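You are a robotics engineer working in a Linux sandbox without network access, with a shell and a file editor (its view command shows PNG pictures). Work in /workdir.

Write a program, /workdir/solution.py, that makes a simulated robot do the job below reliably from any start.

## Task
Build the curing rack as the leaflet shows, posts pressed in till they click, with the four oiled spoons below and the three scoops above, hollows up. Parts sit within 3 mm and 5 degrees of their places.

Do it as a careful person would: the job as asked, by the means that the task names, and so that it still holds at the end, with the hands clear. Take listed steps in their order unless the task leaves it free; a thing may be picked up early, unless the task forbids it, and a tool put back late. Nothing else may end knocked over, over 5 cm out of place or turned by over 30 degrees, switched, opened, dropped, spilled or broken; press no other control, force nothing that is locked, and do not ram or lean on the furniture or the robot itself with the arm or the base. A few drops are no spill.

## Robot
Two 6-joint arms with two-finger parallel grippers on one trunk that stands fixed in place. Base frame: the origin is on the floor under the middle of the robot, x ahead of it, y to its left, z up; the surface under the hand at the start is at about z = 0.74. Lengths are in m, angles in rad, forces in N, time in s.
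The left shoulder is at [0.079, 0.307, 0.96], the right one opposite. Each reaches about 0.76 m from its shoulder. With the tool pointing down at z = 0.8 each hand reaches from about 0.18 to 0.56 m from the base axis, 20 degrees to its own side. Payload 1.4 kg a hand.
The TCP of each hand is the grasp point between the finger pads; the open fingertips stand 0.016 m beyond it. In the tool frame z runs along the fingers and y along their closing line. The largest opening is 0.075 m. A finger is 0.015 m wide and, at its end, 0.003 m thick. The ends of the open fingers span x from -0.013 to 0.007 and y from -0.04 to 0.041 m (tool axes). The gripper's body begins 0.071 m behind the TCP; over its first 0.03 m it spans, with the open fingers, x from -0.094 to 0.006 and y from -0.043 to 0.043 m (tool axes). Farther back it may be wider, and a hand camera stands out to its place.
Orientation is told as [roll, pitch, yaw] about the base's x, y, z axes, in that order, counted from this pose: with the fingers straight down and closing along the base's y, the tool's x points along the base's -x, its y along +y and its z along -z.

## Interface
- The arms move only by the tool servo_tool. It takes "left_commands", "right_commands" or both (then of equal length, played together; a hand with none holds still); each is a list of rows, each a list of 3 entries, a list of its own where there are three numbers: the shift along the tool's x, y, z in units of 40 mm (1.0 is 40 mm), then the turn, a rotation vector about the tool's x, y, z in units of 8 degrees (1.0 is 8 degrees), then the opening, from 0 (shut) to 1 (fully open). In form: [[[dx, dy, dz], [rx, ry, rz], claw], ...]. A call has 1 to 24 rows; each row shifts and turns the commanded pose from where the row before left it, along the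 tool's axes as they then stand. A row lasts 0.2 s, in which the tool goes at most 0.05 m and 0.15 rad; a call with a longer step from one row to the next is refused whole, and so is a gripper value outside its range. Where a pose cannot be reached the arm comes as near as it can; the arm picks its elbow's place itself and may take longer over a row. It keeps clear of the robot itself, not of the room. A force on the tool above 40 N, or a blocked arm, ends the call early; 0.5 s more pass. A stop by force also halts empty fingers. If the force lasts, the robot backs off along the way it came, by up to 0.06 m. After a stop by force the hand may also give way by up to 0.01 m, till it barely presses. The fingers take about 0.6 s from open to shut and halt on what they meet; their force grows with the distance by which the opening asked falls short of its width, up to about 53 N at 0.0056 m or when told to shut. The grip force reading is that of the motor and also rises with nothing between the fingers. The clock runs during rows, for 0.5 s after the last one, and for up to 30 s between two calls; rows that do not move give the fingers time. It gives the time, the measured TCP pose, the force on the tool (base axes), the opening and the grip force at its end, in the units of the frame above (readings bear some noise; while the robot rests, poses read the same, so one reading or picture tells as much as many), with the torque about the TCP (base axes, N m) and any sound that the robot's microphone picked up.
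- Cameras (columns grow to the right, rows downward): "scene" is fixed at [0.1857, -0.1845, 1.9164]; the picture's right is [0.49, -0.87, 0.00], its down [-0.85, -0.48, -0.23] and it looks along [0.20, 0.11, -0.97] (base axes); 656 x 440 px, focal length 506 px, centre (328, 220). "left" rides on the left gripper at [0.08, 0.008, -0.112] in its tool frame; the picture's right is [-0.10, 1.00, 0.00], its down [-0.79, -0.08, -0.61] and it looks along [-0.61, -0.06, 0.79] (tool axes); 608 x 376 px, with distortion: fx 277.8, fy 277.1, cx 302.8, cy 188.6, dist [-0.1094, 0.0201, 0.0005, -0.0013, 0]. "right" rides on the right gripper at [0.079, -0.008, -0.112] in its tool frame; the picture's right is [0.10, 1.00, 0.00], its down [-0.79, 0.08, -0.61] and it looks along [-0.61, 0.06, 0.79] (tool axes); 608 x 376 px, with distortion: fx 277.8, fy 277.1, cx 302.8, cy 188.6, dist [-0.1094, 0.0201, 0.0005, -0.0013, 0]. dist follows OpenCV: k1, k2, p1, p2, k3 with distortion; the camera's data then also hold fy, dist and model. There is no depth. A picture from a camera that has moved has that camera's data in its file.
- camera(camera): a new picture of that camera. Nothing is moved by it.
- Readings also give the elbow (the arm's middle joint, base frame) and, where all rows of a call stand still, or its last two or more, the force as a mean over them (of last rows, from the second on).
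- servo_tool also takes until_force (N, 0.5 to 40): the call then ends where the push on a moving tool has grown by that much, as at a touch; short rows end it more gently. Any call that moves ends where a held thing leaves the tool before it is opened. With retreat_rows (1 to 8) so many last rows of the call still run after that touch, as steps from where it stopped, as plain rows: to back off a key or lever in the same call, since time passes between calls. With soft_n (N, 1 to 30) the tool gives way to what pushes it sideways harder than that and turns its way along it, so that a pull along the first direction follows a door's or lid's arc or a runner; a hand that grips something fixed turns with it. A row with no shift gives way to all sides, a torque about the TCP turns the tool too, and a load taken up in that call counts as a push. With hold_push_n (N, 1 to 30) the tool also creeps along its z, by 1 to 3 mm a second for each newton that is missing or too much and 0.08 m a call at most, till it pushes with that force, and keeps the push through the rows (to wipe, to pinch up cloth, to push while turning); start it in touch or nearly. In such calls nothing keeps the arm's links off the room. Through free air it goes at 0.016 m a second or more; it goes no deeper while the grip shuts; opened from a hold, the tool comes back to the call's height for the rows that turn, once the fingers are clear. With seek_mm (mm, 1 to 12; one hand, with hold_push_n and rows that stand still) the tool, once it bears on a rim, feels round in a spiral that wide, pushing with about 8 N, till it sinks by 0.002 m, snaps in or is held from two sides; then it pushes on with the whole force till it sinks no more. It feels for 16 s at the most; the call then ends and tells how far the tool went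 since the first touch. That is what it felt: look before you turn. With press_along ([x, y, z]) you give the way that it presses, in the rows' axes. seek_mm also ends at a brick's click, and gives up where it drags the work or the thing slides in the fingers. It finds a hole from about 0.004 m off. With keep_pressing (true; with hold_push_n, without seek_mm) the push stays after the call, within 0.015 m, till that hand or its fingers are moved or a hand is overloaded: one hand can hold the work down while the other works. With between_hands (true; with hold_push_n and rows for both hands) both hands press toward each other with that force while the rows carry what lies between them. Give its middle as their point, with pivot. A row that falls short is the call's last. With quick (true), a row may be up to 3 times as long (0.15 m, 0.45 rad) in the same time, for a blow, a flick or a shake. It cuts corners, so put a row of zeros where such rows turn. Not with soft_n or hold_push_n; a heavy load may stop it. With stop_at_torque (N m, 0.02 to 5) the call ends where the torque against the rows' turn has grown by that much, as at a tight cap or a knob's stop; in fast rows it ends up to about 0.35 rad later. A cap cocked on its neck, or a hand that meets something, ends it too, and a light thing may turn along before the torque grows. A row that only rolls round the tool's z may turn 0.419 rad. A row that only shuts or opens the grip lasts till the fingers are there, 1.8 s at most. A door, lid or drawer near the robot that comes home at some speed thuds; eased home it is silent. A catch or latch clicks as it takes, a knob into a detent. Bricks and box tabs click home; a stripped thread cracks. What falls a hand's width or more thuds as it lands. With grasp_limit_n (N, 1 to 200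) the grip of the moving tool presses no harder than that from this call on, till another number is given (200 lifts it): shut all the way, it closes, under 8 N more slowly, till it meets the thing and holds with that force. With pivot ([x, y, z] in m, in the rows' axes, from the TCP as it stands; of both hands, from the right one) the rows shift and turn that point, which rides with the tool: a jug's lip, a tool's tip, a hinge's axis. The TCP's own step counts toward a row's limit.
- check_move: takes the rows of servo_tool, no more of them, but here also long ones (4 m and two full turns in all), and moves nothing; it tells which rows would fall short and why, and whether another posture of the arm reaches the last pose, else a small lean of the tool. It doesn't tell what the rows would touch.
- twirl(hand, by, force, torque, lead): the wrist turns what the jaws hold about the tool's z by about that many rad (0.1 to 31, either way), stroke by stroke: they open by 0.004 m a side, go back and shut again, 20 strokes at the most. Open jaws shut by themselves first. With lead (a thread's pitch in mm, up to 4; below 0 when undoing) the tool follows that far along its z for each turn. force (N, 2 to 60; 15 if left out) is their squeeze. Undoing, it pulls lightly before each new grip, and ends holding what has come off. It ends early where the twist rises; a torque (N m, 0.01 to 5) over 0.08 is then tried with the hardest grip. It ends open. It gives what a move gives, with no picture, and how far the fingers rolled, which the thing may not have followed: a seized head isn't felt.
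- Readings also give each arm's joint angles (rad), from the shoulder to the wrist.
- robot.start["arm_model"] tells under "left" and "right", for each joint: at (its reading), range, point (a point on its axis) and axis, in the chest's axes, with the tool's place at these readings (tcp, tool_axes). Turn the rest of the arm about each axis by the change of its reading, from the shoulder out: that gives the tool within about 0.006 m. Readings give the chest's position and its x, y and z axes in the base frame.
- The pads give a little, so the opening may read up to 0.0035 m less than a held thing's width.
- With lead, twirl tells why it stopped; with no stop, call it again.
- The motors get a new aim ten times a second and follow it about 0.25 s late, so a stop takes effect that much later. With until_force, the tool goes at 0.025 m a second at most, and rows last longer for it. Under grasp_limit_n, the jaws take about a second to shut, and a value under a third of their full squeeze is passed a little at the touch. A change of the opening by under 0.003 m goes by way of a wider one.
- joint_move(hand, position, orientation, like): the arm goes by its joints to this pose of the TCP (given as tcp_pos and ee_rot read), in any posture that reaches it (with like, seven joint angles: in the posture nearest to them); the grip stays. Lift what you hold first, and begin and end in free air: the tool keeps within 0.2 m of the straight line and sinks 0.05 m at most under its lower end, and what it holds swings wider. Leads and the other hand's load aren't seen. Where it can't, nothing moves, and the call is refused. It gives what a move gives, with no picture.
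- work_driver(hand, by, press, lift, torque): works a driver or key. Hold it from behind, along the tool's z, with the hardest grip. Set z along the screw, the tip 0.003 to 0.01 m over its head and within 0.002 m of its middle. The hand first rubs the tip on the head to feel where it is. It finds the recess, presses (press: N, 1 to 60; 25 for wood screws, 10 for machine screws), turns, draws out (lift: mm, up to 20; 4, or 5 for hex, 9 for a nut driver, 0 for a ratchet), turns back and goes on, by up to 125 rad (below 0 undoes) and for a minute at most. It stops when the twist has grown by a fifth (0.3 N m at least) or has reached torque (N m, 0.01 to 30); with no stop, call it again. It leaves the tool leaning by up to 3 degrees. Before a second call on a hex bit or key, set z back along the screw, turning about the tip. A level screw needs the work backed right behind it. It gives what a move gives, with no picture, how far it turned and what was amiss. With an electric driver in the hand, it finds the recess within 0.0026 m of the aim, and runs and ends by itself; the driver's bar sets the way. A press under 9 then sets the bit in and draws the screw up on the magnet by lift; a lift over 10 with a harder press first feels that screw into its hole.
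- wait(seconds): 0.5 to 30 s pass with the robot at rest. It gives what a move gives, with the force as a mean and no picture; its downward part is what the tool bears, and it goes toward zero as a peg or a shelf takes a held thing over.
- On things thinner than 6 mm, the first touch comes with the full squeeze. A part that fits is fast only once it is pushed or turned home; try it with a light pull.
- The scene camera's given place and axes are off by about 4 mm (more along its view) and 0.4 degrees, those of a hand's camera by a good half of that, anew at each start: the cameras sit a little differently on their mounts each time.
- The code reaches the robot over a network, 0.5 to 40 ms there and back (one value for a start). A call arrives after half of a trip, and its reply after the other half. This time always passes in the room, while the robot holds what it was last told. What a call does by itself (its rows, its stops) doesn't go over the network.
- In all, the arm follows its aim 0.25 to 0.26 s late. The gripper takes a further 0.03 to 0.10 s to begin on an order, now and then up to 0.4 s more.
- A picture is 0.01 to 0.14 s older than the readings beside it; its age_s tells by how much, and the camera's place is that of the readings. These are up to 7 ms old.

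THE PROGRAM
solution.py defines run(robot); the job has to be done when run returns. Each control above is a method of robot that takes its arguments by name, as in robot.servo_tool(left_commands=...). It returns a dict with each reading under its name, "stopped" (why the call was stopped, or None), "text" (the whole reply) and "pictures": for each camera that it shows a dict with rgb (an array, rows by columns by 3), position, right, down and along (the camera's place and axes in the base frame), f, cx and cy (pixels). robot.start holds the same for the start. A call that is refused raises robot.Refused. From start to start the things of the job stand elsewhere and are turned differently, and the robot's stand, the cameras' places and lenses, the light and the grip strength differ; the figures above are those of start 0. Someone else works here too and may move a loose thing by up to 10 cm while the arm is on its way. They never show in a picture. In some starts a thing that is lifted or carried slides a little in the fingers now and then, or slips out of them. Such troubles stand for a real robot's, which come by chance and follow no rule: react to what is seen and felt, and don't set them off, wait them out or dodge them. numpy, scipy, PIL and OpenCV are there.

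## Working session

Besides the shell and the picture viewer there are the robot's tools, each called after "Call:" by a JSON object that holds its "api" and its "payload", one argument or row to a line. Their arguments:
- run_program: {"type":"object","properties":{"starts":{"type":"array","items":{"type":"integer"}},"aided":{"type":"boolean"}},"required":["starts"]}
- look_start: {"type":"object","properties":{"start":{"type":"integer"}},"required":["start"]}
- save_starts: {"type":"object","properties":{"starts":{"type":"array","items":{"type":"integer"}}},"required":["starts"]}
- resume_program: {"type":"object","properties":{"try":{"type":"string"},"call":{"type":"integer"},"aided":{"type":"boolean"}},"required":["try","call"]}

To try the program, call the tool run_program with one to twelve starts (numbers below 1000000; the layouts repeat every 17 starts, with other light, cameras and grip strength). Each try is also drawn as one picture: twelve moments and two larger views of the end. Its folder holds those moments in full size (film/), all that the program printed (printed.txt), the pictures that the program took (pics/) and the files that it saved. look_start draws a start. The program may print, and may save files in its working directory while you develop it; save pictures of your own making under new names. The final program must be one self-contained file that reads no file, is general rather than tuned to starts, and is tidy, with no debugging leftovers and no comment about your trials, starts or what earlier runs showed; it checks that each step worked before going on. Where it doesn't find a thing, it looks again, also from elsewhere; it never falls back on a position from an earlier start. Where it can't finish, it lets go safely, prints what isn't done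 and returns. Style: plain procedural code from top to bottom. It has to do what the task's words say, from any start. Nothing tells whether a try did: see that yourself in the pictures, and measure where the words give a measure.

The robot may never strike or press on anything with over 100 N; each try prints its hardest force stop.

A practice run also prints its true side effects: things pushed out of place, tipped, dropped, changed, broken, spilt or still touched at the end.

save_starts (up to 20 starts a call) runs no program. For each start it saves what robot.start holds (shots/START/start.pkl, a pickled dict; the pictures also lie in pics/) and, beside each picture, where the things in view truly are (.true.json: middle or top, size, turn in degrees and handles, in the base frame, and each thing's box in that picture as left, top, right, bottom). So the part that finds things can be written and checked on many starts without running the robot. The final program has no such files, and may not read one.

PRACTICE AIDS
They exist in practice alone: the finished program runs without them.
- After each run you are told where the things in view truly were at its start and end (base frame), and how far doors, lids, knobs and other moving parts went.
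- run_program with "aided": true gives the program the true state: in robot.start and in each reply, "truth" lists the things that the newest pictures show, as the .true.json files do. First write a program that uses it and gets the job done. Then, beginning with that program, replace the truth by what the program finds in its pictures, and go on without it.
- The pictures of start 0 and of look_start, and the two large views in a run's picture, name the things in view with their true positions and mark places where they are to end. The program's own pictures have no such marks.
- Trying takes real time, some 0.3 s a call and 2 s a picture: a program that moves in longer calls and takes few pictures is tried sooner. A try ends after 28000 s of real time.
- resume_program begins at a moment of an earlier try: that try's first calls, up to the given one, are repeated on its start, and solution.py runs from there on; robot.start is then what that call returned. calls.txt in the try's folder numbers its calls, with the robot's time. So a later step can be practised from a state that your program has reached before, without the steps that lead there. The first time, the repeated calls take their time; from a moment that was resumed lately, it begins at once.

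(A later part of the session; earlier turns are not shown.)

View /workdir/v/a.png

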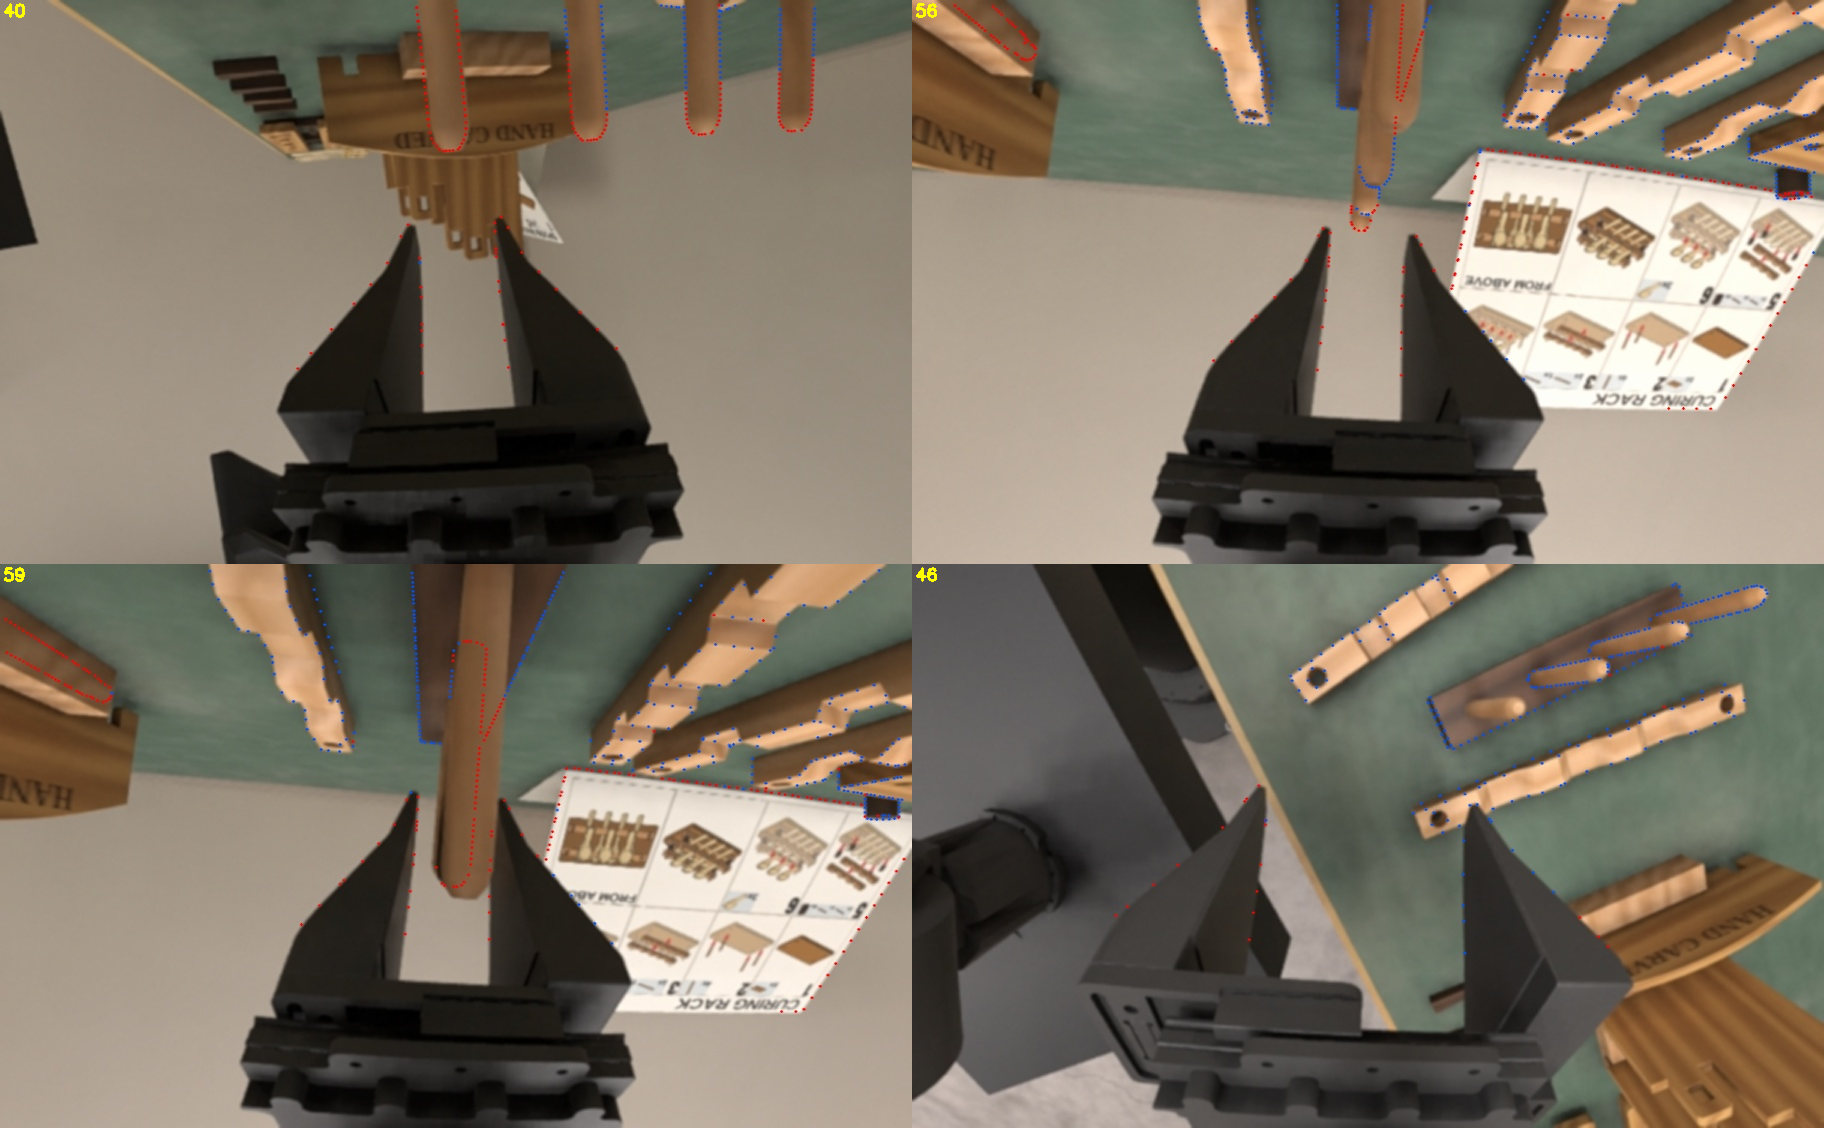

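```bash
cd /workdir; ls; wc -l src/*; cat src/10_head.py src/50_find.py
```

```text
build.sh
dev
pics
runs
shots
solution.py
src
start0
v
   155 src/10_head.py
   137 src/20_shapes.py
   186 src/30_estimate.py
   288 src/40_fit.py
   409 src/50_find.py
   439 src/55_plan.py
   231 src/60_move.py
   210 src/70_watch.py
   387 src/80_handle.py
   120 src/90_run.py
  2562 total
"""Builds the curing rack: posts, spoon combs, spoons, spacers, scoop combs, scoops.

Lengths are in mm and the table top is z = 0. The outlines of the known parts are fitted to
the pictures of the hand cameras. One Gaussian estimate holds the poses of all things together
with the errors of both arms, so every picture also calibrates the arm that took it. Each part
is carried to its place with a grasp that is planned against this estimate; where no single
grasp will do, the part is put down on the way and gripped anew, also by the other hand.
"""
import cv2
import numpy as np
from scipy.linalg import block_diag
from scipy.ndimage import distance_transform_edt
from scipy.optimize import linear_sum_assignment
from scipy.spatial import ConvexHull
from scipy.spatial.transform import Rotation

DEG = np.pi / 180
TABLE_HEIGHT = 740.0
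SIDE = {"left": 1, "right": -1}
OTHER = {"left": "right", "right": "left"}


# ---------------------------------------------------------------- poses

def turn(axis, angle):
    """Poses (one for each angle) turned about the x, y or z axis."""
    angle = np.asarray(angle, float)
    result = np.tile(np.eye(4), angle.shape + (1, 1))
    i, j = (axis + 1) % 3, (axis + 2) % 3
    result[..., i, i] = result[..., j, j] = np.cos(angle)
    result[..., j, i] = np.sin(angle)
    result[..., i, j] = -np.sin(angle)
    return result


def shift(x=0.0, y=0.0, z=0.0):
    offset = np.stack(np.broadcast_arrays(x, y, z), -1)
    result = np.tile(np.eye(4), offset.shape[:-1] + (1, 1))
    result[..., :3, 3] = offset
    return result


def inverse(pose):
    result = pose.copy()
    result[..., :3, :3] = np.swapaxes(pose[..., :3, :3], -1, -2)
    result[..., :3, 3:] = -result[..., :3, :3] @ pose[..., :3, 3:]
    return result


def apply(pose, points):
    return points @ np.swapaxes(pose[..., :3, :3], -1, -2) + pose[..., None, :3, 3]


def motion(twist):
    """The pose for a shift and a rotation vector."""
    result = shift(*twist[:3])
    result[:3, :3] = cv2.Rodrigues(np.array(twist[3:], float))[0]
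    return result


def twist_of(pose):
    return np.r_[pose[:3, 3], Rotation.from_matrix(pose[:3, :3]).as_rotvec()]


def adjoint(pose):
    """Expresses small motions of the frame at pose in the frame that pose is given in."""
    result = np.zeros((6, 6))
    result[:3, :3] = result[3:, 3:] = pose[:3, :3]
    x, y, z = pose[:3, 3]
    result[:3, 3:] = np.array([[0, -z, y], [z, 0, -x], [-y, x, 0]]) @ pose[:3, :3]
    return result


def length(vectors):
    return np.sqrt(np.einsum("...i,...i", vectors, vectors))


def unit(vectors):
    return vectors / (length(vectors)[..., None] + 1e-12)


def grid(*axes):
    """All combinations of the values, as one array for each axis."""
    return [a.ravel() for a in np.meshgrid(*axes, indexing="ij")]


def aim(x, y, z, yaw=0.0, tilt=0.0):
    """A tool pose: fingers down, leant forward by tilt and then turned by yaw (degrees)."""
    return shift(x, y, z) @ turn(2, yaw * DEG) @ turn(1, np.pi - tilt * DEG)


# ---------------------------------------------------------------- the arms

JOINT_AXES = (2, 1, 1, 1, 0, 2)
LINKS = shift(*np.array([[20, 0, 0], [0, 0, 264], [-60, 0, 245], [0, 0, 74], [0, 0, 0],
                         [44, 0, 166.3]]).T)
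JOINT_LOW = np.array([-2.583, -1.535, 0.45, -1.535, -1.535, -2.059])
JOINT_HIGH = np.array([2.583, 2.059, 3.054, 1.535, 1.535, 2.059])
LINK_WEIGHTS = 9.81 * np.array([0.15, 1.47, 0.98, 0.46, 0.35, 0.75])
LINK_CENTRES = np.array([[0, 0, 0], [0, 0, 130], [-50, 0, 120], [0, 0, 50], [0, 0, 20], [0, 0, 60]])
SAG = np.array([0, 0.04, 0.04, 0.33, 0.5, 0]) * DEG
BACKLASH = np.array([0, 0.04, 0, 0.1, 0.07, 0]) * DEG


def joint_frames(base, angles):
    """The frames of the six joints and then of the tool."""
    frames = []
    for i, axis in enumerate(JOINT_AXES):
        frames.append(base @ turn(axis, angles[..., i]))
        base = frames[-1] @ LINKS[i]
    return frames + [base]


def joint_angles(base, tool):
    """The joint angles for tool poses, and how far (rad) they keep inside their ranges."""
    wrist = inverse(base) @ tool @ inverse(LINKS[5])
    swing = np.arctan2(wrist[..., 1, 3], wrist[..., 0, 3])
    wrist = turn(2, -swing) @ wrist
    lean = -np.arcsin(np.clip(wrist[..., 1, 2], -1, 1))
    pitch = np.arctan2(wrist[..., 0, 2], wrist[..., 2, 2]) % (2 * np.pi)
    rest = turn(0, -lean) @ turn(1, -pitch) @ wrist
    roll = np.arctan2(rest[..., 1, 0], rest[..., 0, 0])
    out = wrist[..., 0, 3] - 20 - 74 * np.sin(pitch)
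    up = wrist[..., 2, 3] - 74 * np.cos(pitch)
    upper, fore, crook = 264, np.hypot(60, 245), np.arctan2(60, 245)
    cosine = (out ** 2 + up ** 2 - upper ** 2 - fore ** 2) / (2 * upper * fore)
    bend = np.arccos(np.clip(cosine, -1, 1))
    lift = np.arctan2(out, up) - np.arctan2(fore * np.sin(bend), upper + fore * np.cos(bend))
    angles = np.stack([swing, lift, bend + crook, pitch - lift - bend - crook, lean, roll], -1)
    slack = np.minimum(angles - JOINT_LOW, JOINT_HIGH - angles).min(-1)
    return angles, slack - np.maximum(cosine - 1, 0)


def joint_loads(angles):
    """The torques (N m) with which gravity turns the joints."""
    frames = joint_frames(np.eye(4), angles)
    centres = np.array([apply(f, c[None])[0] for f, c in zip(frames, LINK_CENTRES)])
    torques = np.zeros(6)
    for i, axis in enumerate(JOINT_AXES):
        x, y, _ = LINK_WEIGHTS[i:] @ (centres[i:] - frames[i][:3, 3])
        torques[i] = frames[i][:3, axis] @ [-y, x, 0]
    return torques / 1000


def droop(angles):
    """How far gravity bends each joint beyond its reading."""
    loads = joint_loads(angles)
    return SAG * loads + BACKLASH * np.tanh(loads / 0.05)


def levers(frames, point):
    """How each joint moves a point that rides on the tool."""
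    return np.array([np.cross(f[:3, axis], point - f[:3, 3]) for f, axis in zip(frames, JOINT_AXES)])


# ---------------------------------------------------------------- finding things

CELL = 2.5
MAP_CORNER = np.array([130.0, -800.0])
MAP_SHAPE = (288, 680)
FIELD_CELL = np.array([5.0, 5.0, 10.0])
NOTHING = 255
COMBS = ("spoon bowl comb", "spoon handle comb", "scoop bowl comb", "scoop handle comb")
CARVED = ("spoon", "scoop")
STOCK = {"post": 4, "spacer": 4, "spoon": 4, "scoop": 3, "holder": 1, "spoon rest": 1, "scoop rest": 1,
         **dict.fromkeys(COMBS, 1)}
RACK_LEVELS = {"spoon": 27, "scoop": 75}
SEARCH_SIGMA = np.array([5, 5, 0.15, 0.1 * DEG, 0.1 * DEG, 3 * DEG])
ASKEW_SIGMA = np.array([5, 5, 5, 14 * DEG, 6 * DEG, 4 * DEG])


def map_points(height, stride=1):
    x, y = np.meshgrid(*[np.arange(0, n, stride) * CELL for n in MAP_SHAPE], indexing="ij")
    return np.stack([x + MAP_CORNER[0], y + MAP_CORNER[1], np.full(x.shape, float(height))], -1)


def owners(state, view, things):
    """For each pixel, whether one of the things should show there or close by."""
    camera = world_pose(recall(state, view))
    width, height = view["size"] // 4
    pixels = np.stack(grid(np.arange(height), np.arange(width))[::-1], -1) * 4 + 1.5
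    lens = np.array([[view["f"], 0, view["cx"]], [0, view["fy"], view["cy"]], [0, 0, 1]])
    rays = cv2.undistortPoints(pixels[:, None], lens, np.array(view["dist"], float))[:, 0]
    rays = unit(np.c_[rays, np.ones(len(rays))]) @ camera[:3, :3].T
    hit = cast([(t, world_pose(t)) for t in things], camera[:3, 3], rays)[1] >= 0
    hit = cv2.dilate(hit.reshape(height, width).astype(np.uint8), np.ones((3, 3)))
    return cv2.resize(hit, tuple(view["size"]), interpolation=cv2.INTER_NEAREST) > 0


def labels_of(state, view):
    """The material that each pixel looks like; NOTHING where the hand itself shows."""
    if "labels" not in view:
        colour = log_colour(view["rgb"])
        best = np.full(colour.shape[:2], 14, np.float32)
        labels = np.full(colour.shape[:2], UNSEEN, np.uint8)
        for material, face, label in ((TABLE, 0, TABLE), (OAK, 0, OAK), (BEECH, 0, BEECH), (PALE, 0, PALE),
                                      (HOLLOW, 0, HOLLOW), (DARK, 0, DARK), (DARK, 1, DARK),
                                      (BEECH, 1, HOLE), (PAPER, 0, PAPER), (STEEL, 1, STEEL)):
            expected = log_colour(np.minimum(plain_colour(LOOKS[material, face] + view["table"]), 255))
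            misfit = np.square((colour - expected.astype(np.float32)) / LOOKS[material, 2].astype(np.float32))
            misfit = misfit[..., 0] * (0.4 if material == TABLE else 1) + misfit[..., 1] + misfit[..., 2]
            labels[misfit < best] = label
            best = np.minimum(best, misfit)
        tool = state["tools"][view["hand"]]
        labels[owners(state, view, [t for t in state["things"] if t["parent"] is tool])] = NOTHING
        view["labels"] = labels
    return view["labels"]


def look_up(state, view, image, points):
    """An image's values where points show in a view, and how well it sees them."""
    camera = world_pose(recall(state, view))
    pixels = project(view, apply(inverse(camera), points).astype(np.float32))
    values = cv2.remap(image, pixels[..., 0], pixels[..., 1], cv2.INTER_NEAREST, borderValue=NOTHING)
    drop = camera[2, 3] - points[..., 2]
    return values, (values != NOTHING) * (np.maximum(drop, 0) / length(points - camera[:3, 3])) ** 6


def top_view(state, views, height, materials):
    """Seen from above: the share of each map cell at a height that shows the materials."""
    points = map_points(height)
    found, seen = np.zeros((2,) + MAP_SHAPE, np.float32)
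    for view in views:
        labels, weight = look_up(state, view, labels_of(state, view), points)
        found += weight * np.isin(labels, materials)
        seen += weight
    return found / (seen + 0.01), seen


def footprint(kind, pose, origin, size, cell=CELL):
    mask = np.zeros(size, np.uint8)
    for part in SHAPES[kind]["parts"]:
        corners = (apply(pose, part)[:, :2] - origin) / cell
        cv2.fillConvexPoly(mask, cv2.convexHull(np.round(corners[:, ::-1] * 16).astype(np.int32)), 1, shift=4)
    return mask


def near_board(state):
    """The cells of the map within 50 mm of the board."""
    return cv2.dilate(footprint("board", state["board"]["pose"], MAP_CORNER, MAP_SHAPE), np.ones((41, 41))) > 0


def candidates(share, kind, attitude, yaws, count, least):
    """The poses at which a thing's footprint best matches a top view, with their scores."""
    radius = length(apply(attitude, SHAPES[kind]["corners"])[:, :2]).max() + 12
    stride = 2 if radius > 110 else 1
    share, cell = cv2.blur(share, (2 * stride - 1,) * 2)[::stride, ::stride], CELL * stride
    half, margin = int(radius / cell) + 1, np.ones((8 // stride + 1,) * 2)
    best, best_yaw = np.zeros((2,) + share.shape, np.float32)
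    for yaw in yaws:
        inside = footprint(kind, turn(2, yaw * DEG) @ attitude, -half * cell, (2 * half + 1,) * 2, cell)
        ring = cv2.dilate(inside, margin) - (cv2.dilate(inside, np.ones((3, 3))) if stride == 1 else inside)
        kernel = inside / inside.sum() - ring / ring.sum()
        score = cv2.filter2D(share, -1, kernel.astype(np.float32), borderType=cv2.BORDER_CONSTANT)
        best_yaw[score > best] = yaw
        best = np.maximum(best, score)
    peaks = np.argwhere((best == cv2.dilate(best, margin)) & (best > least))
    found = [(best[i, j], shift(*MAP_CORNER + cell * np.array([i, j])) @ turn(2, best_yaw[i, j] * DEG))
             for i, j in peaks]
    return sorted(found, key=lambda f: -f[0])[:count]


def snapshot(state):
    movers = state["things"] + [tool["camera"] for tool in state["tools"].values()]
    return (state["covariance"].copy(), list(state["things"]), [(t, t["pose"]) for t in movers],
            [(tool, tool["errors"].copy(), tool["angles"], tool["opening"]) for tool in state["tools"].values()])


def restore(state, saved):
    state["covariance"], state["things"] = saved[0].copy(), list(saved[1])
    for thing, pose in saved[2]:
        thing["pose"] = pose
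    for tool, errors, angles, opening in saved[3]:
        tool.update(errors=errors.copy(), angles=angles, droop=droop(angles), opening=opening)
        pose_tool(tool)


def best_views(state, views, kind, pose, count):
    """The views that show a thing at pose best, the best one first."""
    points = apply(pose, SHAPES[kind]["points"][::max(1, len(SHAPES[kind]["points"]) // 60)])
    worth = []
    for view in views:
        weight = look_up(state, view, labels_of(state, view), points[None])[1]
        eye = world_pose(state["tools"][view["hand"]]["camera"])[:3, 3]
        worth.append((weight ** 0.3).mean() ** 2 / length(pose[:3, 3] - eye))
    return [views[i] for i in np.argsort(worth)[::-1][:count] if worth[i] > 0.15 * max(worth)]


def trial(state, views, kind, pose, sigma):
    """How well a thing near pose would explain the views (0 to 1), and its fitted pose."""
    saved = snapshot(state)
    thing = add_thing(state, kind, pose, sigma)
    shown, backed, votes = 0, 0, np.zeros(2)
    for repeat in range(2):
        for view in views:
            recall(state, view)
            fit = measure(state, thing, view, 110)
            if fit and fit["support"] > 0.25 and repeat == 0:
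                accept(state, fit)
                ground(state, thing)
            if fit and repeat:
                shown, backed = shown + fit["shown"], backed + fit["shown"] * fit["support"]
                votes += presence(state, thing, view)
        if thing["pose"] is pose:
            break
    pose = thing["pose"]
    restore(state, saved)
    return backed / (shown + 25) * min(1, (votes[0] + 1) / (votes.sum() + 1) / 0.9) ** 2, pose


def box_distance(boxes, points):
    """The distance of points from the nearest of some boxes, below zero inside one."""
    beyond = np.maximum(boxes[:, 0] - points[..., None, :], points[..., None, :] - boxes[:, 1])
    return (length(np.maximum(beyond, 0)) + np.minimum(beyond.max(-1), 0)).min(-1)


def depth_in(kind, pose, points):
    """The distance of points from a thing, below zero inside it."""
    local = apply(inverse(pose), points)
    if kind in ("post", "spacer"):
        local[..., 0], local[..., 1] = length(local[..., :2]), 0
    return box_distance(SHAPES[kind]["boxes"], local)


def taken(state, kind, pose):
    """Whether a thing at pose would lie within one that is known already."""
    points = apply(pose, SHAPES[kind]["inside"])
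    for thing in state["things"]:
        alike = SHAPES[thing["kind"]]["material"] == SHAPES[kind]["material"]
        if thing["kind"] != "leaflet" and (depth_in(thing["kind"], world_pose(thing), points) < 9 * alike).mean() > 0.5:
            return True
    return False


def lowest_point(kind, pose):
    corners = apply(pose, SHAPES[kind]["corners"])
    return corners[corners[:, 2].argmin()]


def touch(state, thing, point, height):
    """Takes into account that a point of a thing is at a height."""
    information = np.diag([0, 0, 4.0, 0, 0, 0])
    fuse(state, jacobian(state, thing, shift(*point)), information, information[2] * (height - point[2]))


def ground(state, thing):
    """Takes into account that a thing cannot reach into the table."""
    point = lowest_point(thing["kind"], world_pose(thing))
    if point[2] < -0.5:
        touch(state, thing, point, 0)


def resting(kind, attitude, height=0.0):
    """The pose of a thing in an attitude with its middle over the origin, at a height."""
    corners = apply(attitude, SHAPES[kind]["corners"])
    low, high = corners.min(0), corners.max(0)
    return shift(*-(low + high)[:2] / 2, height - low[2]) @ attitude


def ways_to_lie(kind, tumbled):
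    """For a kind: the materials that show, its footprint's attitude, its yaws, and what to try.

    Each try is a kind, a pose within the footprint's frame, and its spread along the table's axes.
    """
    level = np.eye(4)
    if kind in COMBS:
        rolls = (0, 90, -90, 180) if tumbled else (0,)
        spread = SEARCH_SIGMA + tumbled * np.array([0, 0, 4, 3 * DEG, 3 * DEG, 0])
        return (BEECH, PALE), level, range(0, 180, 3), [
            (comb, resting(comb, turn(0, roll * DEG)), spread) for comb in COMBS for roll in rolls]
    if kind in CARVED:
        rolls = (0, 45, -45, 90, -90, 180) if tumbled else (0, 45, -45)
        return (PALE, HOLLOW), level, range(0, 360, 6), [
            (kind, resting(kind, turn(0, roll * DEG), 3 if roll else 8), ASKEW_SIGMA) for roll in rolls]
    if kind == "post":
        lying = resting(kind, turn(1, 90 * DEG))
        return (BEECH,), lying, range(0, 180, 6), [
            (kind, shift(z=z) @ turn(2, yaw * DEG) @ lying, ASKEW_SIGMA) for z in (0, BOARD_TOP) for yaw in (0, 180)]
    if kind == "spacer":
        lying = [turn(2, yaw * DEG) @ resting(kind, turn(1, 90 * DEG)) for yaw in range(105, 270, 30)]
        spread = SEARCH_SIGMA + [0, 0, 0, 0, 0, 10 * DEG]
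        poses = [shift(z=z) @ pose for z in (0, BOARD_TOP) for pose in [level] + lying] if tumbled else [level]
        return (DARK,), level, [0], [(kind, pose, spread) for pose in poses]
    return (DARK,), level, range(0, 180, 3), [(kind, level, SEARCH_SIGMA * [2, 1, 1, 1, 1, 1])]


def missing(state):
    """The kinds of the things that are not accounted for, one entry for each thing."""
    return [kind for kind, count in STOCK.items() for _ in range(count - len(things_of(state, kind)))]


def search(state, views, outlines, tumbled=False):
    """Adds the missing things that the views show; those of the given outlines compete."""
    saved, wanted, results = snapshot(state), missing(state), []
    on_the_rack = [(kind, RACK_LEVELS[kind]) for kind in outlines if tumbled and kind in RACK_LEVELS]
    for kind, level in [(kind, 0) for kind in outlines] + on_the_rack:
        materials, attitude, yaws, tries = ways_to_lie(kind, tumbled)
        tries = [t for t in tries if t[0] in wanted]
        if not tries:
            continue
        height = level + 0.8 * apply(attitude, SHAPES[kind]["corners"])[:, 2].max() + 4
        share, _ = top_view(state, views, height, materials)
        share *= near_board(state) if level else np.kron(state["table"] > 0, np.ones((2, 2), bool))
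        for thing in state["things"]:
            if SHAPES[thing["kind"]]["material"] in materials and not (level and middle_of(thing)[2] < level):
                share *= 1 - footprint(thing["kind"], world_pose(thing), MAP_CORNER, MAP_SHAPE)
        count = sum(wanted.count(name) for name in {t[0] for t in tries}) + (10 if kind == "spacer" else 4)
        for score, place in candidates(share, kind, attitude, yaws, count, 0.2):
            place = shift(z=level) @ place
            chosen = best_views(state, views, kind, place @ attitude, 3)
            for name, pose, spread in tries:
                if not taken(state, name, place @ pose):
                    sigma = (abs(adjoint(inverse(pose))[3:, 3:]) @ spread.reshape(2, 3).T).T.ravel()
                    results.append((name, sigma) + trial(state, chosen, name, place @ pose, sigma))
    restore(state, saved)
    found = []
    for name, sigma, support, pose in sorted(results, key=lambda r: -r[2]):
        real = support > 0.33 and lowest_point(name, pose)[2] > -4
        if real and name in missing(state) and not taken(state, name, pose):
            found.append(add_thing(state, name, pose, np.minimum(sigma, np.repeat([2, 5 * DEG], 3))))
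    refine(state, views, found)
    return found


def refine(state, views, things):
    """Fits things to earlier views."""
    for view in views:
        recall(state, view)
        for thing in things:
            fit = measure(state, thing, view)
            if fit and fit["support"] > 0.45 and fit["shown"] > 40 and fit["surprise"] < 30:
                accept(state, fit)
                ground(state, thing)


def find_board(state, views, least_views):
    """Finds the board and calibrates the arms on it, beginning with the clearest view. Tells if it could."""
    saved, board = snapshot(state), state["board"]
    guesses = []
    for view in views:
        share, _ = top_view(state, [view], BOARD_TOP, (OAK,))
        guesses += [(score, pose, view) for score, pose in
                    candidates(share, "board", np.eye(4), range(-140, -39, 5), 1, 0.2)]
    for _, pose, first in sorted(guesses, key=lambda g: -g[0])[:4]:
        restore(state, saved)
        set_pose(state, board, pose, None, np.array([25, 25, 0.05, 1e-4, 1e-4, 5 * DEG]))
        waiting, hands = [first] + [v for v in best_views(state, views, "board", pose, 9) if v is not first], []
        for least in (0.75, 0.65, 0.6):
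            for view in list(waiting):
                recall(state, view)
                fit = measure(state, board, view)
                if fit and fit["support"] > least and fit["shown"] > (120 if view["hand"] in hands else 250):
                    accept(state, fit)
                    waiting = [v for v in waiting if v is not view]
                    hands.append(view["hand"])
        if len(hands) >= least_views:
            return True
    restore(state, saved)
    return False


def find_leaflet(state, views):
    """Finds the leaflet by its foot, which stands behind the board."""
    share, _ = top_view(state, views, 10, (PAPER,))
    across, ahead = grid(np.arange(-240, 241, 10), np.arange(-30, 41, 10))
    inside = (abs(across) < 210) & (ahead > 0)
    weight = np.where(inside, 1 / inside.sum(), -1 / (~inside).sum())
    x, y, yaw = grid(np.arange(75, 330, 8), np.arange(-300, 301, 12), np.arange(-15, 16, 3))
    board = state["board"]["pose"]
    poses = shift(board[0, 3] + x, board[1, 3] + y) @ turn(2, (yaw - 90) * DEG)
    cells = (apply(poses, np.c_[across, ahead, 0 * ahead])[..., :2] - MAP_CORNER) / CELL
    scores = sample(share, cells[..., ::-1].astype(np.float32)) @ weight
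    if scores.max() > 0.3:
        foot = poses[scores.argmax()]
        leaflet = add_thing(state, "leaflet", foot @ turn(0, 60 * DEG), np.zeros(6))
        loosen(state, leaflet, np.array([8, 6, 1, 2 * DEG, 0, 2 * DEG]), foot)
        for view in best_views(state, views, "leaflet", leaflet["pose"], 6) * 2:
            recall(state, view)
            fit = measure(state, leaflet, view)
            if fit and fit["support"] > 0.3:
                accept(state, fit)


def find_posts(state, views, holder):
    """Adds the posts that stand in the holder."""
    posts = [add_thing(state, "post", shift(x, 0, HOLDER_FLOOR), np.array([1, 1, 1, DEG, DEG, 1e-3]), holder)
             for x in (-75, -25, 25, 75)]
    for post in posts:
        supports = []
        for view in best_views(state, views, "post", world_pose(post), 5):
            recall(state, view)
            fit = measure(state, post, view)
            if fit and fit["shown"] > 40:
                supports.append(fit["support"])
        if max(supports, default=0) < 0.5 or len(things_of(state, "post")) > STOCK["post"] and max(supports) < 0.6:
            remove_thing(state, post)


def obstacle_field(heights):
    """The distance of each cell from obstacles of the given heights and from the robot's stand."""
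    heights = heights.copy()
    heights[:4, 60:260] = np.maximum(heights[:4, 60:260], 120)
    heights[:1, 88:112] = heights[:1, 208:232] = 290
    free = np.arange(0, 380, FIELD_CELL[2]) >= heights[..., None]
    return np.minimum(distance_transform_edt(free, FIELD_CELL) - 6, 100).astype(np.int8)


def map_table(state, views):
    """Maps how far each cell lies inside the table's edge."""
    share, seen = top_view(state, views, 0, (TABLE,))
    green = cv2.morphologyEx(((share > 0.7) & (seen > 0.02)).astype(np.uint8), cv2.MORPH_OPEN, np.ones((5, 5)))
    pieces = cv2.connectedComponents(green)[1]
    joined = np.isin(pieces, pieces[near_board(state) & (pieces > 0)]).astype(np.uint8)
    table = cv2.fillConvexPoly(np.zeros(MAP_SHAPE, np.uint8), cv2.convexHull(cv2.findNonZero(joined)), 1)
    state["table"] = cv2.distanceTransform(table, cv2.DIST_L2, 3)[::2, ::2] * CELL


def map_obstacles(state, views):
    """Maps the height of whatever else stands on the table by carving out the free space."""
    levels = np.arange(5, 280, 15)
    points = np.vstack([map_points(z, 2) for z in levels])
    free = np.zeros(points.shape[:2], bool)
    for view in views:
        labels = labels_of(state, view)
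        strange = (labels != TABLE) & ~owners(state, view, state["things"])
        strange = cv2.morphologyEx(strange.astype(np.uint8), cv2.MORPH_OPEN, np.ones((5, 5)))
        free |= look_up(state, view, np.where(labels == NOTHING, NOTHING, strange).astype(np.uint8), points)[0] == 0
    solid_so_far = np.cumprod(~free.reshape((len(levels),) + state["table"].shape), 0)
    heights = np.r_[0, levels + 15][solid_so_far.sum(0)] * (state["table"] > 12)
    heights = cv2.morphologyEx(heights.astype(np.float32), cv2.MORPH_OPEN, np.ones((2, 2)))
    state["heights"] = heights
    state["field"] = obstacle_field(heights)


def find_parts(state, views, tumbled=False):
    """Adds whatever the views show of the missing things."""
    for outlines in (COMBS[:1], ["spoon", "scoop"], ["holder", "spoon rest", "scoop rest"], ["spacer"], ["post"]):
        if not tumbled and outlines[0] == "post":
            continue
        for thing in search(state, views, outlines, tumbled):
            if thing["kind"] == "holder":
                find_posts(state, views, thing)


def take_stock(state, views):
    """Finds what the views show of the board, the leaflet, the rests and the parts. Tells if the board is there."""
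    for view in views[::3]:
        recall(state, view)
        for finger in state["tools"][view["hand"]]["fingers"]:
            fit = measure(state, finger, view)
            if fit and fit["support"] > 0.45:
                accept(state, fit)
    if not find_board(state, views, 3):
        return False
    for view in views:
        view.pop("labels", None)
    map_table(state, views)
    find_leaflet(state, views)
    for _ in range(2):
        find_parts(state, views)
    refine(state, views, [t for t in state["things"] if t["slot"] is not None and t["kind"] != "leaflet"])
    return True
```

```bash
cd /workdir; cat src/70_watch.py src/90_run.py
```

```text
# ---------------------------------------------------------------- keeping track

DRIFT_SIGMA = np.array([0.1, 0.1, 0.05, 0.03 * DEG, 0.03 * DEG, 0.05 * DEG])
NUDGE_SIGMA = np.array([5, 5, 0.05, 0.02 * DEG, 0.02 * DEG, 4 * DEG])
TUMBLE_SIGMA = np.array([4, 4, 3, 6 * DEG, 6 * DEG, 5 * DEG])
GRIP_SIGMA = np.array([0.7, 0.3, 0.8, 0.7 * DEG, 1 * DEG, 1 * DEG])
SLIP_SIGMA = np.array([5, 0.3, 5, 1.5 * DEG, 9 * DEG, 1.5 * DEG])
LEAN_SIGMA = np.array([0.1, 0.1, 0.1, 2.5 * DEG, 2.5 * DEG, 0])
SURVEY = {
    "left": [(440, 40, 190, 60, -20), (440, 40, 230, -30, 15), (480, 160, 230, -120, -20),
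             (400, 460, 230, -30, 0), (240, 460, 230, -30, -20), (360, 460, 280, 30, 15),
             (440, 400, 280, 60, 15), (400, 340, 280, 120, -20)],
    "right": [(360, 40, 230, -60, -20), (480, -260, 190, 90, -20), (400, -260, 280, 120, -20),
              (280, -380, 280, 30, 15), (280, -320, 230, 0, -10), (480, -320, 280, 0, 15),
              (400, -380, 280, -60, 15), (400, -380, 280, -120, -20)]}
OUTLOOKS = aim(*grid(np.arange(200, 561, 45), np.arange(-560, 561, 70), (130, 190, 250),
                     np.arange(-120, 121, 30), (-20, 0, 20)))


def allow_for_a_move(state, thing, size=1.0):
    """Loosens a thing in the ways in which it can have moved."""
    if in_hand(thing):
        loosen(state, thing, size * SLIP_SIGMA, thing["parent"]["pose"])
    elif thing["kind"] == "post" and thing["parent"]:
        loosen(state, thing, size * LEAN_SIGMA)
    else:
        flat = thing["parent"] is None and thing["kind"] not in CARVED and thing["pose"][2, 2] > 0.999
        loosen(state, thing, size * (NUDGE_SIGMA if flat else TUMBLE_SIGMA), shift(*middle_of(thing)))


def forget(state, thing):
    state["lost"].append(middle_of(thing) * [1, 1, 0])
    remove_thing(state, thing)


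def holds(state, hand):
    """Whether the hand still has its load; if not, the load counts as lost."""
    tool = state["tools"][hand]
    if tool["held"] and tool["opening"] < 4:
        forget(state, tool["held"])
        tool["held"] = None
    return tool["held"] is not None


def measure_moved(state, thing, view):
    """Fits a thing as having moved; a load that fits badly is also tried as swung round.

    Gives the best fit and the pose that it begins from.
    """
    start, tries = thing["pose"], []
    for angle in (0, -12, 12, -25, 25, -40, 40):
        thing["pose"] = turn(1, angle * DEG) @ start
        tries.append((measure(state, thing, view, size_sigma=0.012 * in_hand(thing)), thing["pose"]))
        if not in_hand(thing) or support_of(tries[-1][0]) > (0.7 if angle else 0.55):
            break
    thing["pose"] = start
    return max(tries, key=lambda entry: support_of(entry[0]) * evidence_of(entry[0]))


def support_of(fit):
    return fit["support"] if fit else 0


def evidence_of(fit):
    """The length of outline, in pixels, that a picture bears out."""
    return fit["support"] * fit["shown"] if fit else 0


def reconsider(state, thing, view):
    """Decides whether a thing has stayed, has moved a little or is gone. Gives how well it fits.

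    The notches of a comb look all alike from close by, so one that has moved is looked for anew.
    """
    carved_load = in_hand(thing) and thing["kind"] in CARVED
    stayed, covariance = measure(state, thing, view, size_sigma=0.04 * carved_load), state["covariance"].copy()
    allow_for_a_move(state, thing)
    moved, start = measure_moved(state, thing, view)
    if support_of(moved) > max(0.55, support_of(stayed) + 0.13) and evidence_of(moved) > max(40, evidence_of(stayed)):
        thing["pose"] = start
        accept(state, moved)
        ground(state, thing)
        thing["seen"] = True
        if thing["kind"] in COMBS and thing["parent"] is None and length(moved["twist"][:3]) > 5:
            forget(state, thing)
            return 0
    else:
        state["covariance"] = covariance
        if support_of(stayed) > 0.45:
            accept(state, stayed)
            thing["seen"] |= evidence_of(stayed) > 40
    support = max(support_of(stayed), support_of(moved))
    if thing is state["board"]:
        return support if stayed and stayed["shown"] > 200 else None
    like, unlike = presence(state, thing, view)
    if unlike > max(15, like) and support < 0.55 and not in_hand(thing) and not thing["fast"]:
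        forget(state, thing)
    return support


def look(state, hand, focus=()):
    """Takes a picture and brings the estimate in line with it.

    A thing that fits badly, or is in focus, is also tried as having moved.
    """
    tool, board, view = state["tools"][hand], state["board"], photograph(state, hand)
    camera = world_pose(tool["camera"])
    shown = []
    for thing, pose in stage(state, view):
        if thing["slot"] is not None and thing["kind"] != "leaflet":
            points = apply(inverse(camera) @ pose, SHAPES[thing["kind"]]["points"])
            size = (in_picture(view, project(view, points), 3) / length(points) * (length(points) < 520)).sum()
            if size > 0.05:
                shown.append((-size, len(shown), thing))
    for finger in tool["fingers"] * (tool["opening"] > 55):
        fit = measure(state, finger, view)
        if support_of(fit) > 0.45:
            accept(state, fit)
    doubtful, rack_stands = [], False
    for _, _, thing in sorted(shown):
        loosen(state, thing, DRIFT_SIGMA * (0.3 if thing["fast"] or in_hand(thing) else 1))
        fit = None if is_among(thing, focus) or in_hand(thing) else measure(state, thing, view)
        if support_of(fit) > 0.6 and fit["surprise"] < 20:
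            accept(state, fit)
            rack_stands |= is_among(board, (thing, thing["parent"])) and fit["shown"] > 100
        elif is_among(thing, focus) or in_hand(thing):
            doubtful.append(thing)
        elif fit and fit["shown"] > 60 and (thing["kind"] == "post" or not thing["fast"]):
            doubtful.append(thing)
    board["adrift"] &= not rack_stands
    for thing in sorted(doubtful, key=lambda t: t["parent"] is not None):
        if is_among(thing, state["things"]) and not (thing["parent"] is board and board["adrift"]):
            support = reconsider(state, thing, view)
            if thing is board and support is not None:
                board["adrift"] = support < 0.4 and not rack_stands
    return view


def belied(state, thing, view):
    """Whether a view shows plainly that a thing is not where it is thought to be."""
    fit = measure(state, thing, view)
    return fit is not None and fit["shown"] > 150 and fit["support"] < 0.27


def look_at(state, point, count, distance=260.0, focus=()):
    """Pictures of a point from several sides, by whichever hand sees it best."""
    options = []
    for hand, tool in state["tools"].items():
        eyes = OUTLOOKS @ tool["mount"]
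        x, y, z = apply(inverse(eyes), point[None])[:, 0].T
        x, y, sight = x / np.maximum(z, 1), y / np.maximum(z, 1), point - eyes[:, :3, 3]
        costs = (x / 0.5) ** 2 + ((y + 0.25) / 0.2) ** 2 + ((length(sight) - distance) / 70) ** 2
        costs += 8 * (1 + unit(sight)[:, 2]) + 2 * (length(tool["pose"][:3, 3] - PARK[hand][:3, 3]) < 40)
        costs += 0.5 * strain(tool, OUTLOOKS, 0)[1] + length(OUTLOOKS[:, :3, 3] - tool["pose"][:3, 3]) / 300
        costs += state["random"].uniform(0, 1, len(costs))
        best = np.argsort(costs)[:200]
        best = best[costs[best] < np.inf]
        best = best[margins(state, tool, reach_for(tool, OUTLOOKS[best])[0]) >= SAFE_GAP] if len(best) else best
        options += [[costs[i], hand, OUTLOOKS[i], unit(sight[i])] for i in best]
    views = []
    for _ in range(min(count + 3, len(options))):
        _, hand, pose, sight = min(options, key=lambda option: option[0])
        for option in options:
            option[0] += 8 * np.exp(-(length(option[3] - sight) / 0.4) ** 2) + 2 * (option[1] != hand)
        if travel(state, hand, pose, None if state["tools"][hand]["held"] else 75):
            views.append(look(state, hand, focus))
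        if len(views) == count:
            break
    return views


def survey(state):
    """Pictures of the whole table, taken from high above it."""
    views = []
    for hand, places in SURVEY.items():
        tool = state["tools"][hand]
        for pose in [aim(*place) for place in places]:
            if "field" in state:
                if travel(state, hand, pose, None if tool["held"] else 75):
                    views.append(look(state, hand))
            else:
                drive(state, hand, [reach_for(tool, pose)[0]], 45)
                views.append(photograph(state, hand))
        if "field" not in state:
            drive(state, hand, [reach_for(tool, PARK[hand])[0]], 45)
    return views


def identify(state, views):
    """Finds a board that was moved, and the missing things, in some views."""
    if state["board"]["adrift"] and find_board(state, views, 2):
        state["board"]["adrift"] = False
    if missing(state) and views:
        find_parts(state, views, True)
    take_readings(state, state["reply"])


def look_for(state, kind):
    """Looks for lost things where they were last, and all over the table if one of a kind stays missing."""
    views = []
    spots = state["lost"] + [middle_of(state["board"])] * int(state["board"]["adrift"])
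    for i, spot in enumerate(spots):
        if all(length(spot - earlier) > 80 for earlier in spots[:i]):
            views += look_at(state, spot, 3, 330)
    state["lost"] = []
    identify(state, views)
    if (state["board"]["adrift"] or kind in missing(state)) and state["surveys"] < 4:
        state["surveys"] += 1
        identify(state, views + survey(state))


# ---------------------------------------------------------------- the job

BEDDED_SIGMA = np.array([2.5, 0.8, 0.2, 1.5 * DEG, 0.3 * DEG, 1 * DEG])


def misplacement(thing, goal):
    """How far a thing is from sitting at a goal: the distance of its middle, and the angle in degrees."""
    shape, offsets = SHAPES[goal["kind"]], inverse(goal_pose(goal) @ GRIPS[goal["kind"]]["spins"]) @ world_pose(thing)
    angles = Rotation.from_matrix(offsets[:, :3, :3]).magnitude()
    offset, middle = offsets[angles.argmin()], (shape["low"] + shape["high"]) / 2
    angle = np.arccos(min(offset[2, 2], 1)) if goal["kind"] in ("post", "spacer") else angles.min()
    return length(apply(offset, middle[None])[0] - middle), angle / DEG


def is_done(state, goal):
    """Whether a part sits at a goal. Parts on the posts cannot be off by a little, so they get more leeway."""
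    thing = occupant(state, goal, 15)
    if thing is None or goal["kind"] == "post":
        return bool(thing and thing["fast"])
    distance, angle = misplacement(thing, goal)
    limits = np.array([4.5, 9] if goal["threaded"] else [1.9, 3.6]) * (1 + 0.12 * min(thing["failures"], 4))
    return distance < limits[0] and angle < limits[1]


def inspect(state, parts):
    """Looks at parts on the rack from afar. A spoon or scoop that doesn't show where it should is lost."""
    carved = [part for part in parts if part["kind"] in CARVED]
    for part in carved:
        part.update(fast=False, seen=False)
        loosen(state, part, BEDDED_SIGMA)
    middle = np.mean([middle_of(part) for part in parts], 0)
    look_at(state, middle, 2 if carved or parts[0]["kind"] == "post" else 1, focus=parts)
    for part in carved:
        if is_among(part, state["things"]) and not part["seen"]:
            look_at(state, middle_of(part), 2, 220, [part])
        if is_among(part, state["things"]) and not part["seen"]:
            forget(state, part)


def do_step(state, goals):
    """Puts the parts of one step of the leaflet in place and checks them. Tells whether they all sit well."""
    kind = goals[0]["kind"]
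    for _ in range(3 * len(goals) + 8):
        if state["lost"] or state["board"]["adrift"] or kind in missing(state):
            look_for(state, kind)
        parts = [part for part in (occupant(state, goal, 15) for goal in goals) if part]
        done = sum(is_done(state, goal) for goal in goals)
        if done == len(goals) or kind in CARVED and done < len(parts):
            inspect(state, parts)
        waiting = [goal for goal in goals if not is_done(state, goal)]
        if not waiting:
            for goal in goals:
                occupant(state, goal, 15)["fast"] = True
            return True
        if not all(is_among(part, state["things"]) for part in parts):
            continue
        waiting.sort(key=lambda goal: kind == "post" or occupant(state, goal, 15) is None)
        for post in leaning(posts_through(state, waiting[0])):
            straighten(state, post)
        settled = [occupant(state, goal, 15) for goal in goals if is_done(state, goal)]
        things = [thing for thing in things_of(state, kind) if not is_among(thing, settled)]
        if occupant(state, waiting[0], 15):
            things = [occupant(state, waiting[0], 15)]
            things[0]["failures"] += 1
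        choice = plan_fetch(state, things, waiting) if things else None
        if choice is None:
            for thing in things[:2]:
                look_at(state, middle_of(thing), 2, 200, [thing])
        elif pick(state, choice):
            deliver(state, choice["hand"], waiting[0])
        else:
            choice["thing"]["failures"] += 1
    return False


def urgent_pick(state, thing, step):
    """How to pick up a thing that the rack will stand over or before by a step of the leaflet; else None."""
    cost, choice = easiest_pick(state, thing)
    later, points = with_rack(state, step), apply(world_pose(thing), LOAD_BALLS[thing["kind"]][:, :3])
    covered = room(later, points, 0.0, state["things"])[0] < min(10, room(state, points, 0.0, state["things"])[0])
    return choice if covered or easiest_pick(later, thing)[0] > cost + 6 else None


def clear_the_way(state):
    """Moves the parts that will be hard to get at once the rack stands."""
    for step, goals in list(enumerate(job_steps(state["board"])))[1:]:
        kind = goals[0]["kind"]
        for _ in range(5):
            if state["lost"] or kind in missing(state):
                look_for(state, kind)
            choice = next(filter(None, (urgent_pick(state, thing, step) for thing in things_of(state, kind))), None)
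            if choice is None:
                break
            if pick(state, choice):
                set_aside(state, choice["hand"])


def run(robot):
    state = new_state(robot)
    for hand, tool in state["tools"].items():
        drive(state, hand, [reach_for(tool, PARK[hand])[0]], 45)
    views = survey(state)
    if not take_stock(state, views):
        views = survey(state)
        if not take_stock(state, views):
            print("Nothing is done: the board was not found.")
            return
    if missing(state):
        find_parts(state, views, True)
    map_obstacles(state, views)
    take_readings(state, state["reply"])
    clear_the_way(state)
    posts, bowl_comb, handle_comb, spoons, spacers, *upper_tier = job_steps(state["board"])
    steps = [posts, bowl_comb, handle_comb, spoons, spacers, spoons] + upper_tier  # spoons: checked before they are covered
    while steps and do_step(state, steps[0]):
        steps.pop(0)
    for hand in SIDE:
        park(state, hand)
    undone = dict.fromkeys(goals[0]["kind"] for goals in steps)
    print("These steps are not done: " + ", ".join(undone) + "." if undone else "The rack is built.")
```

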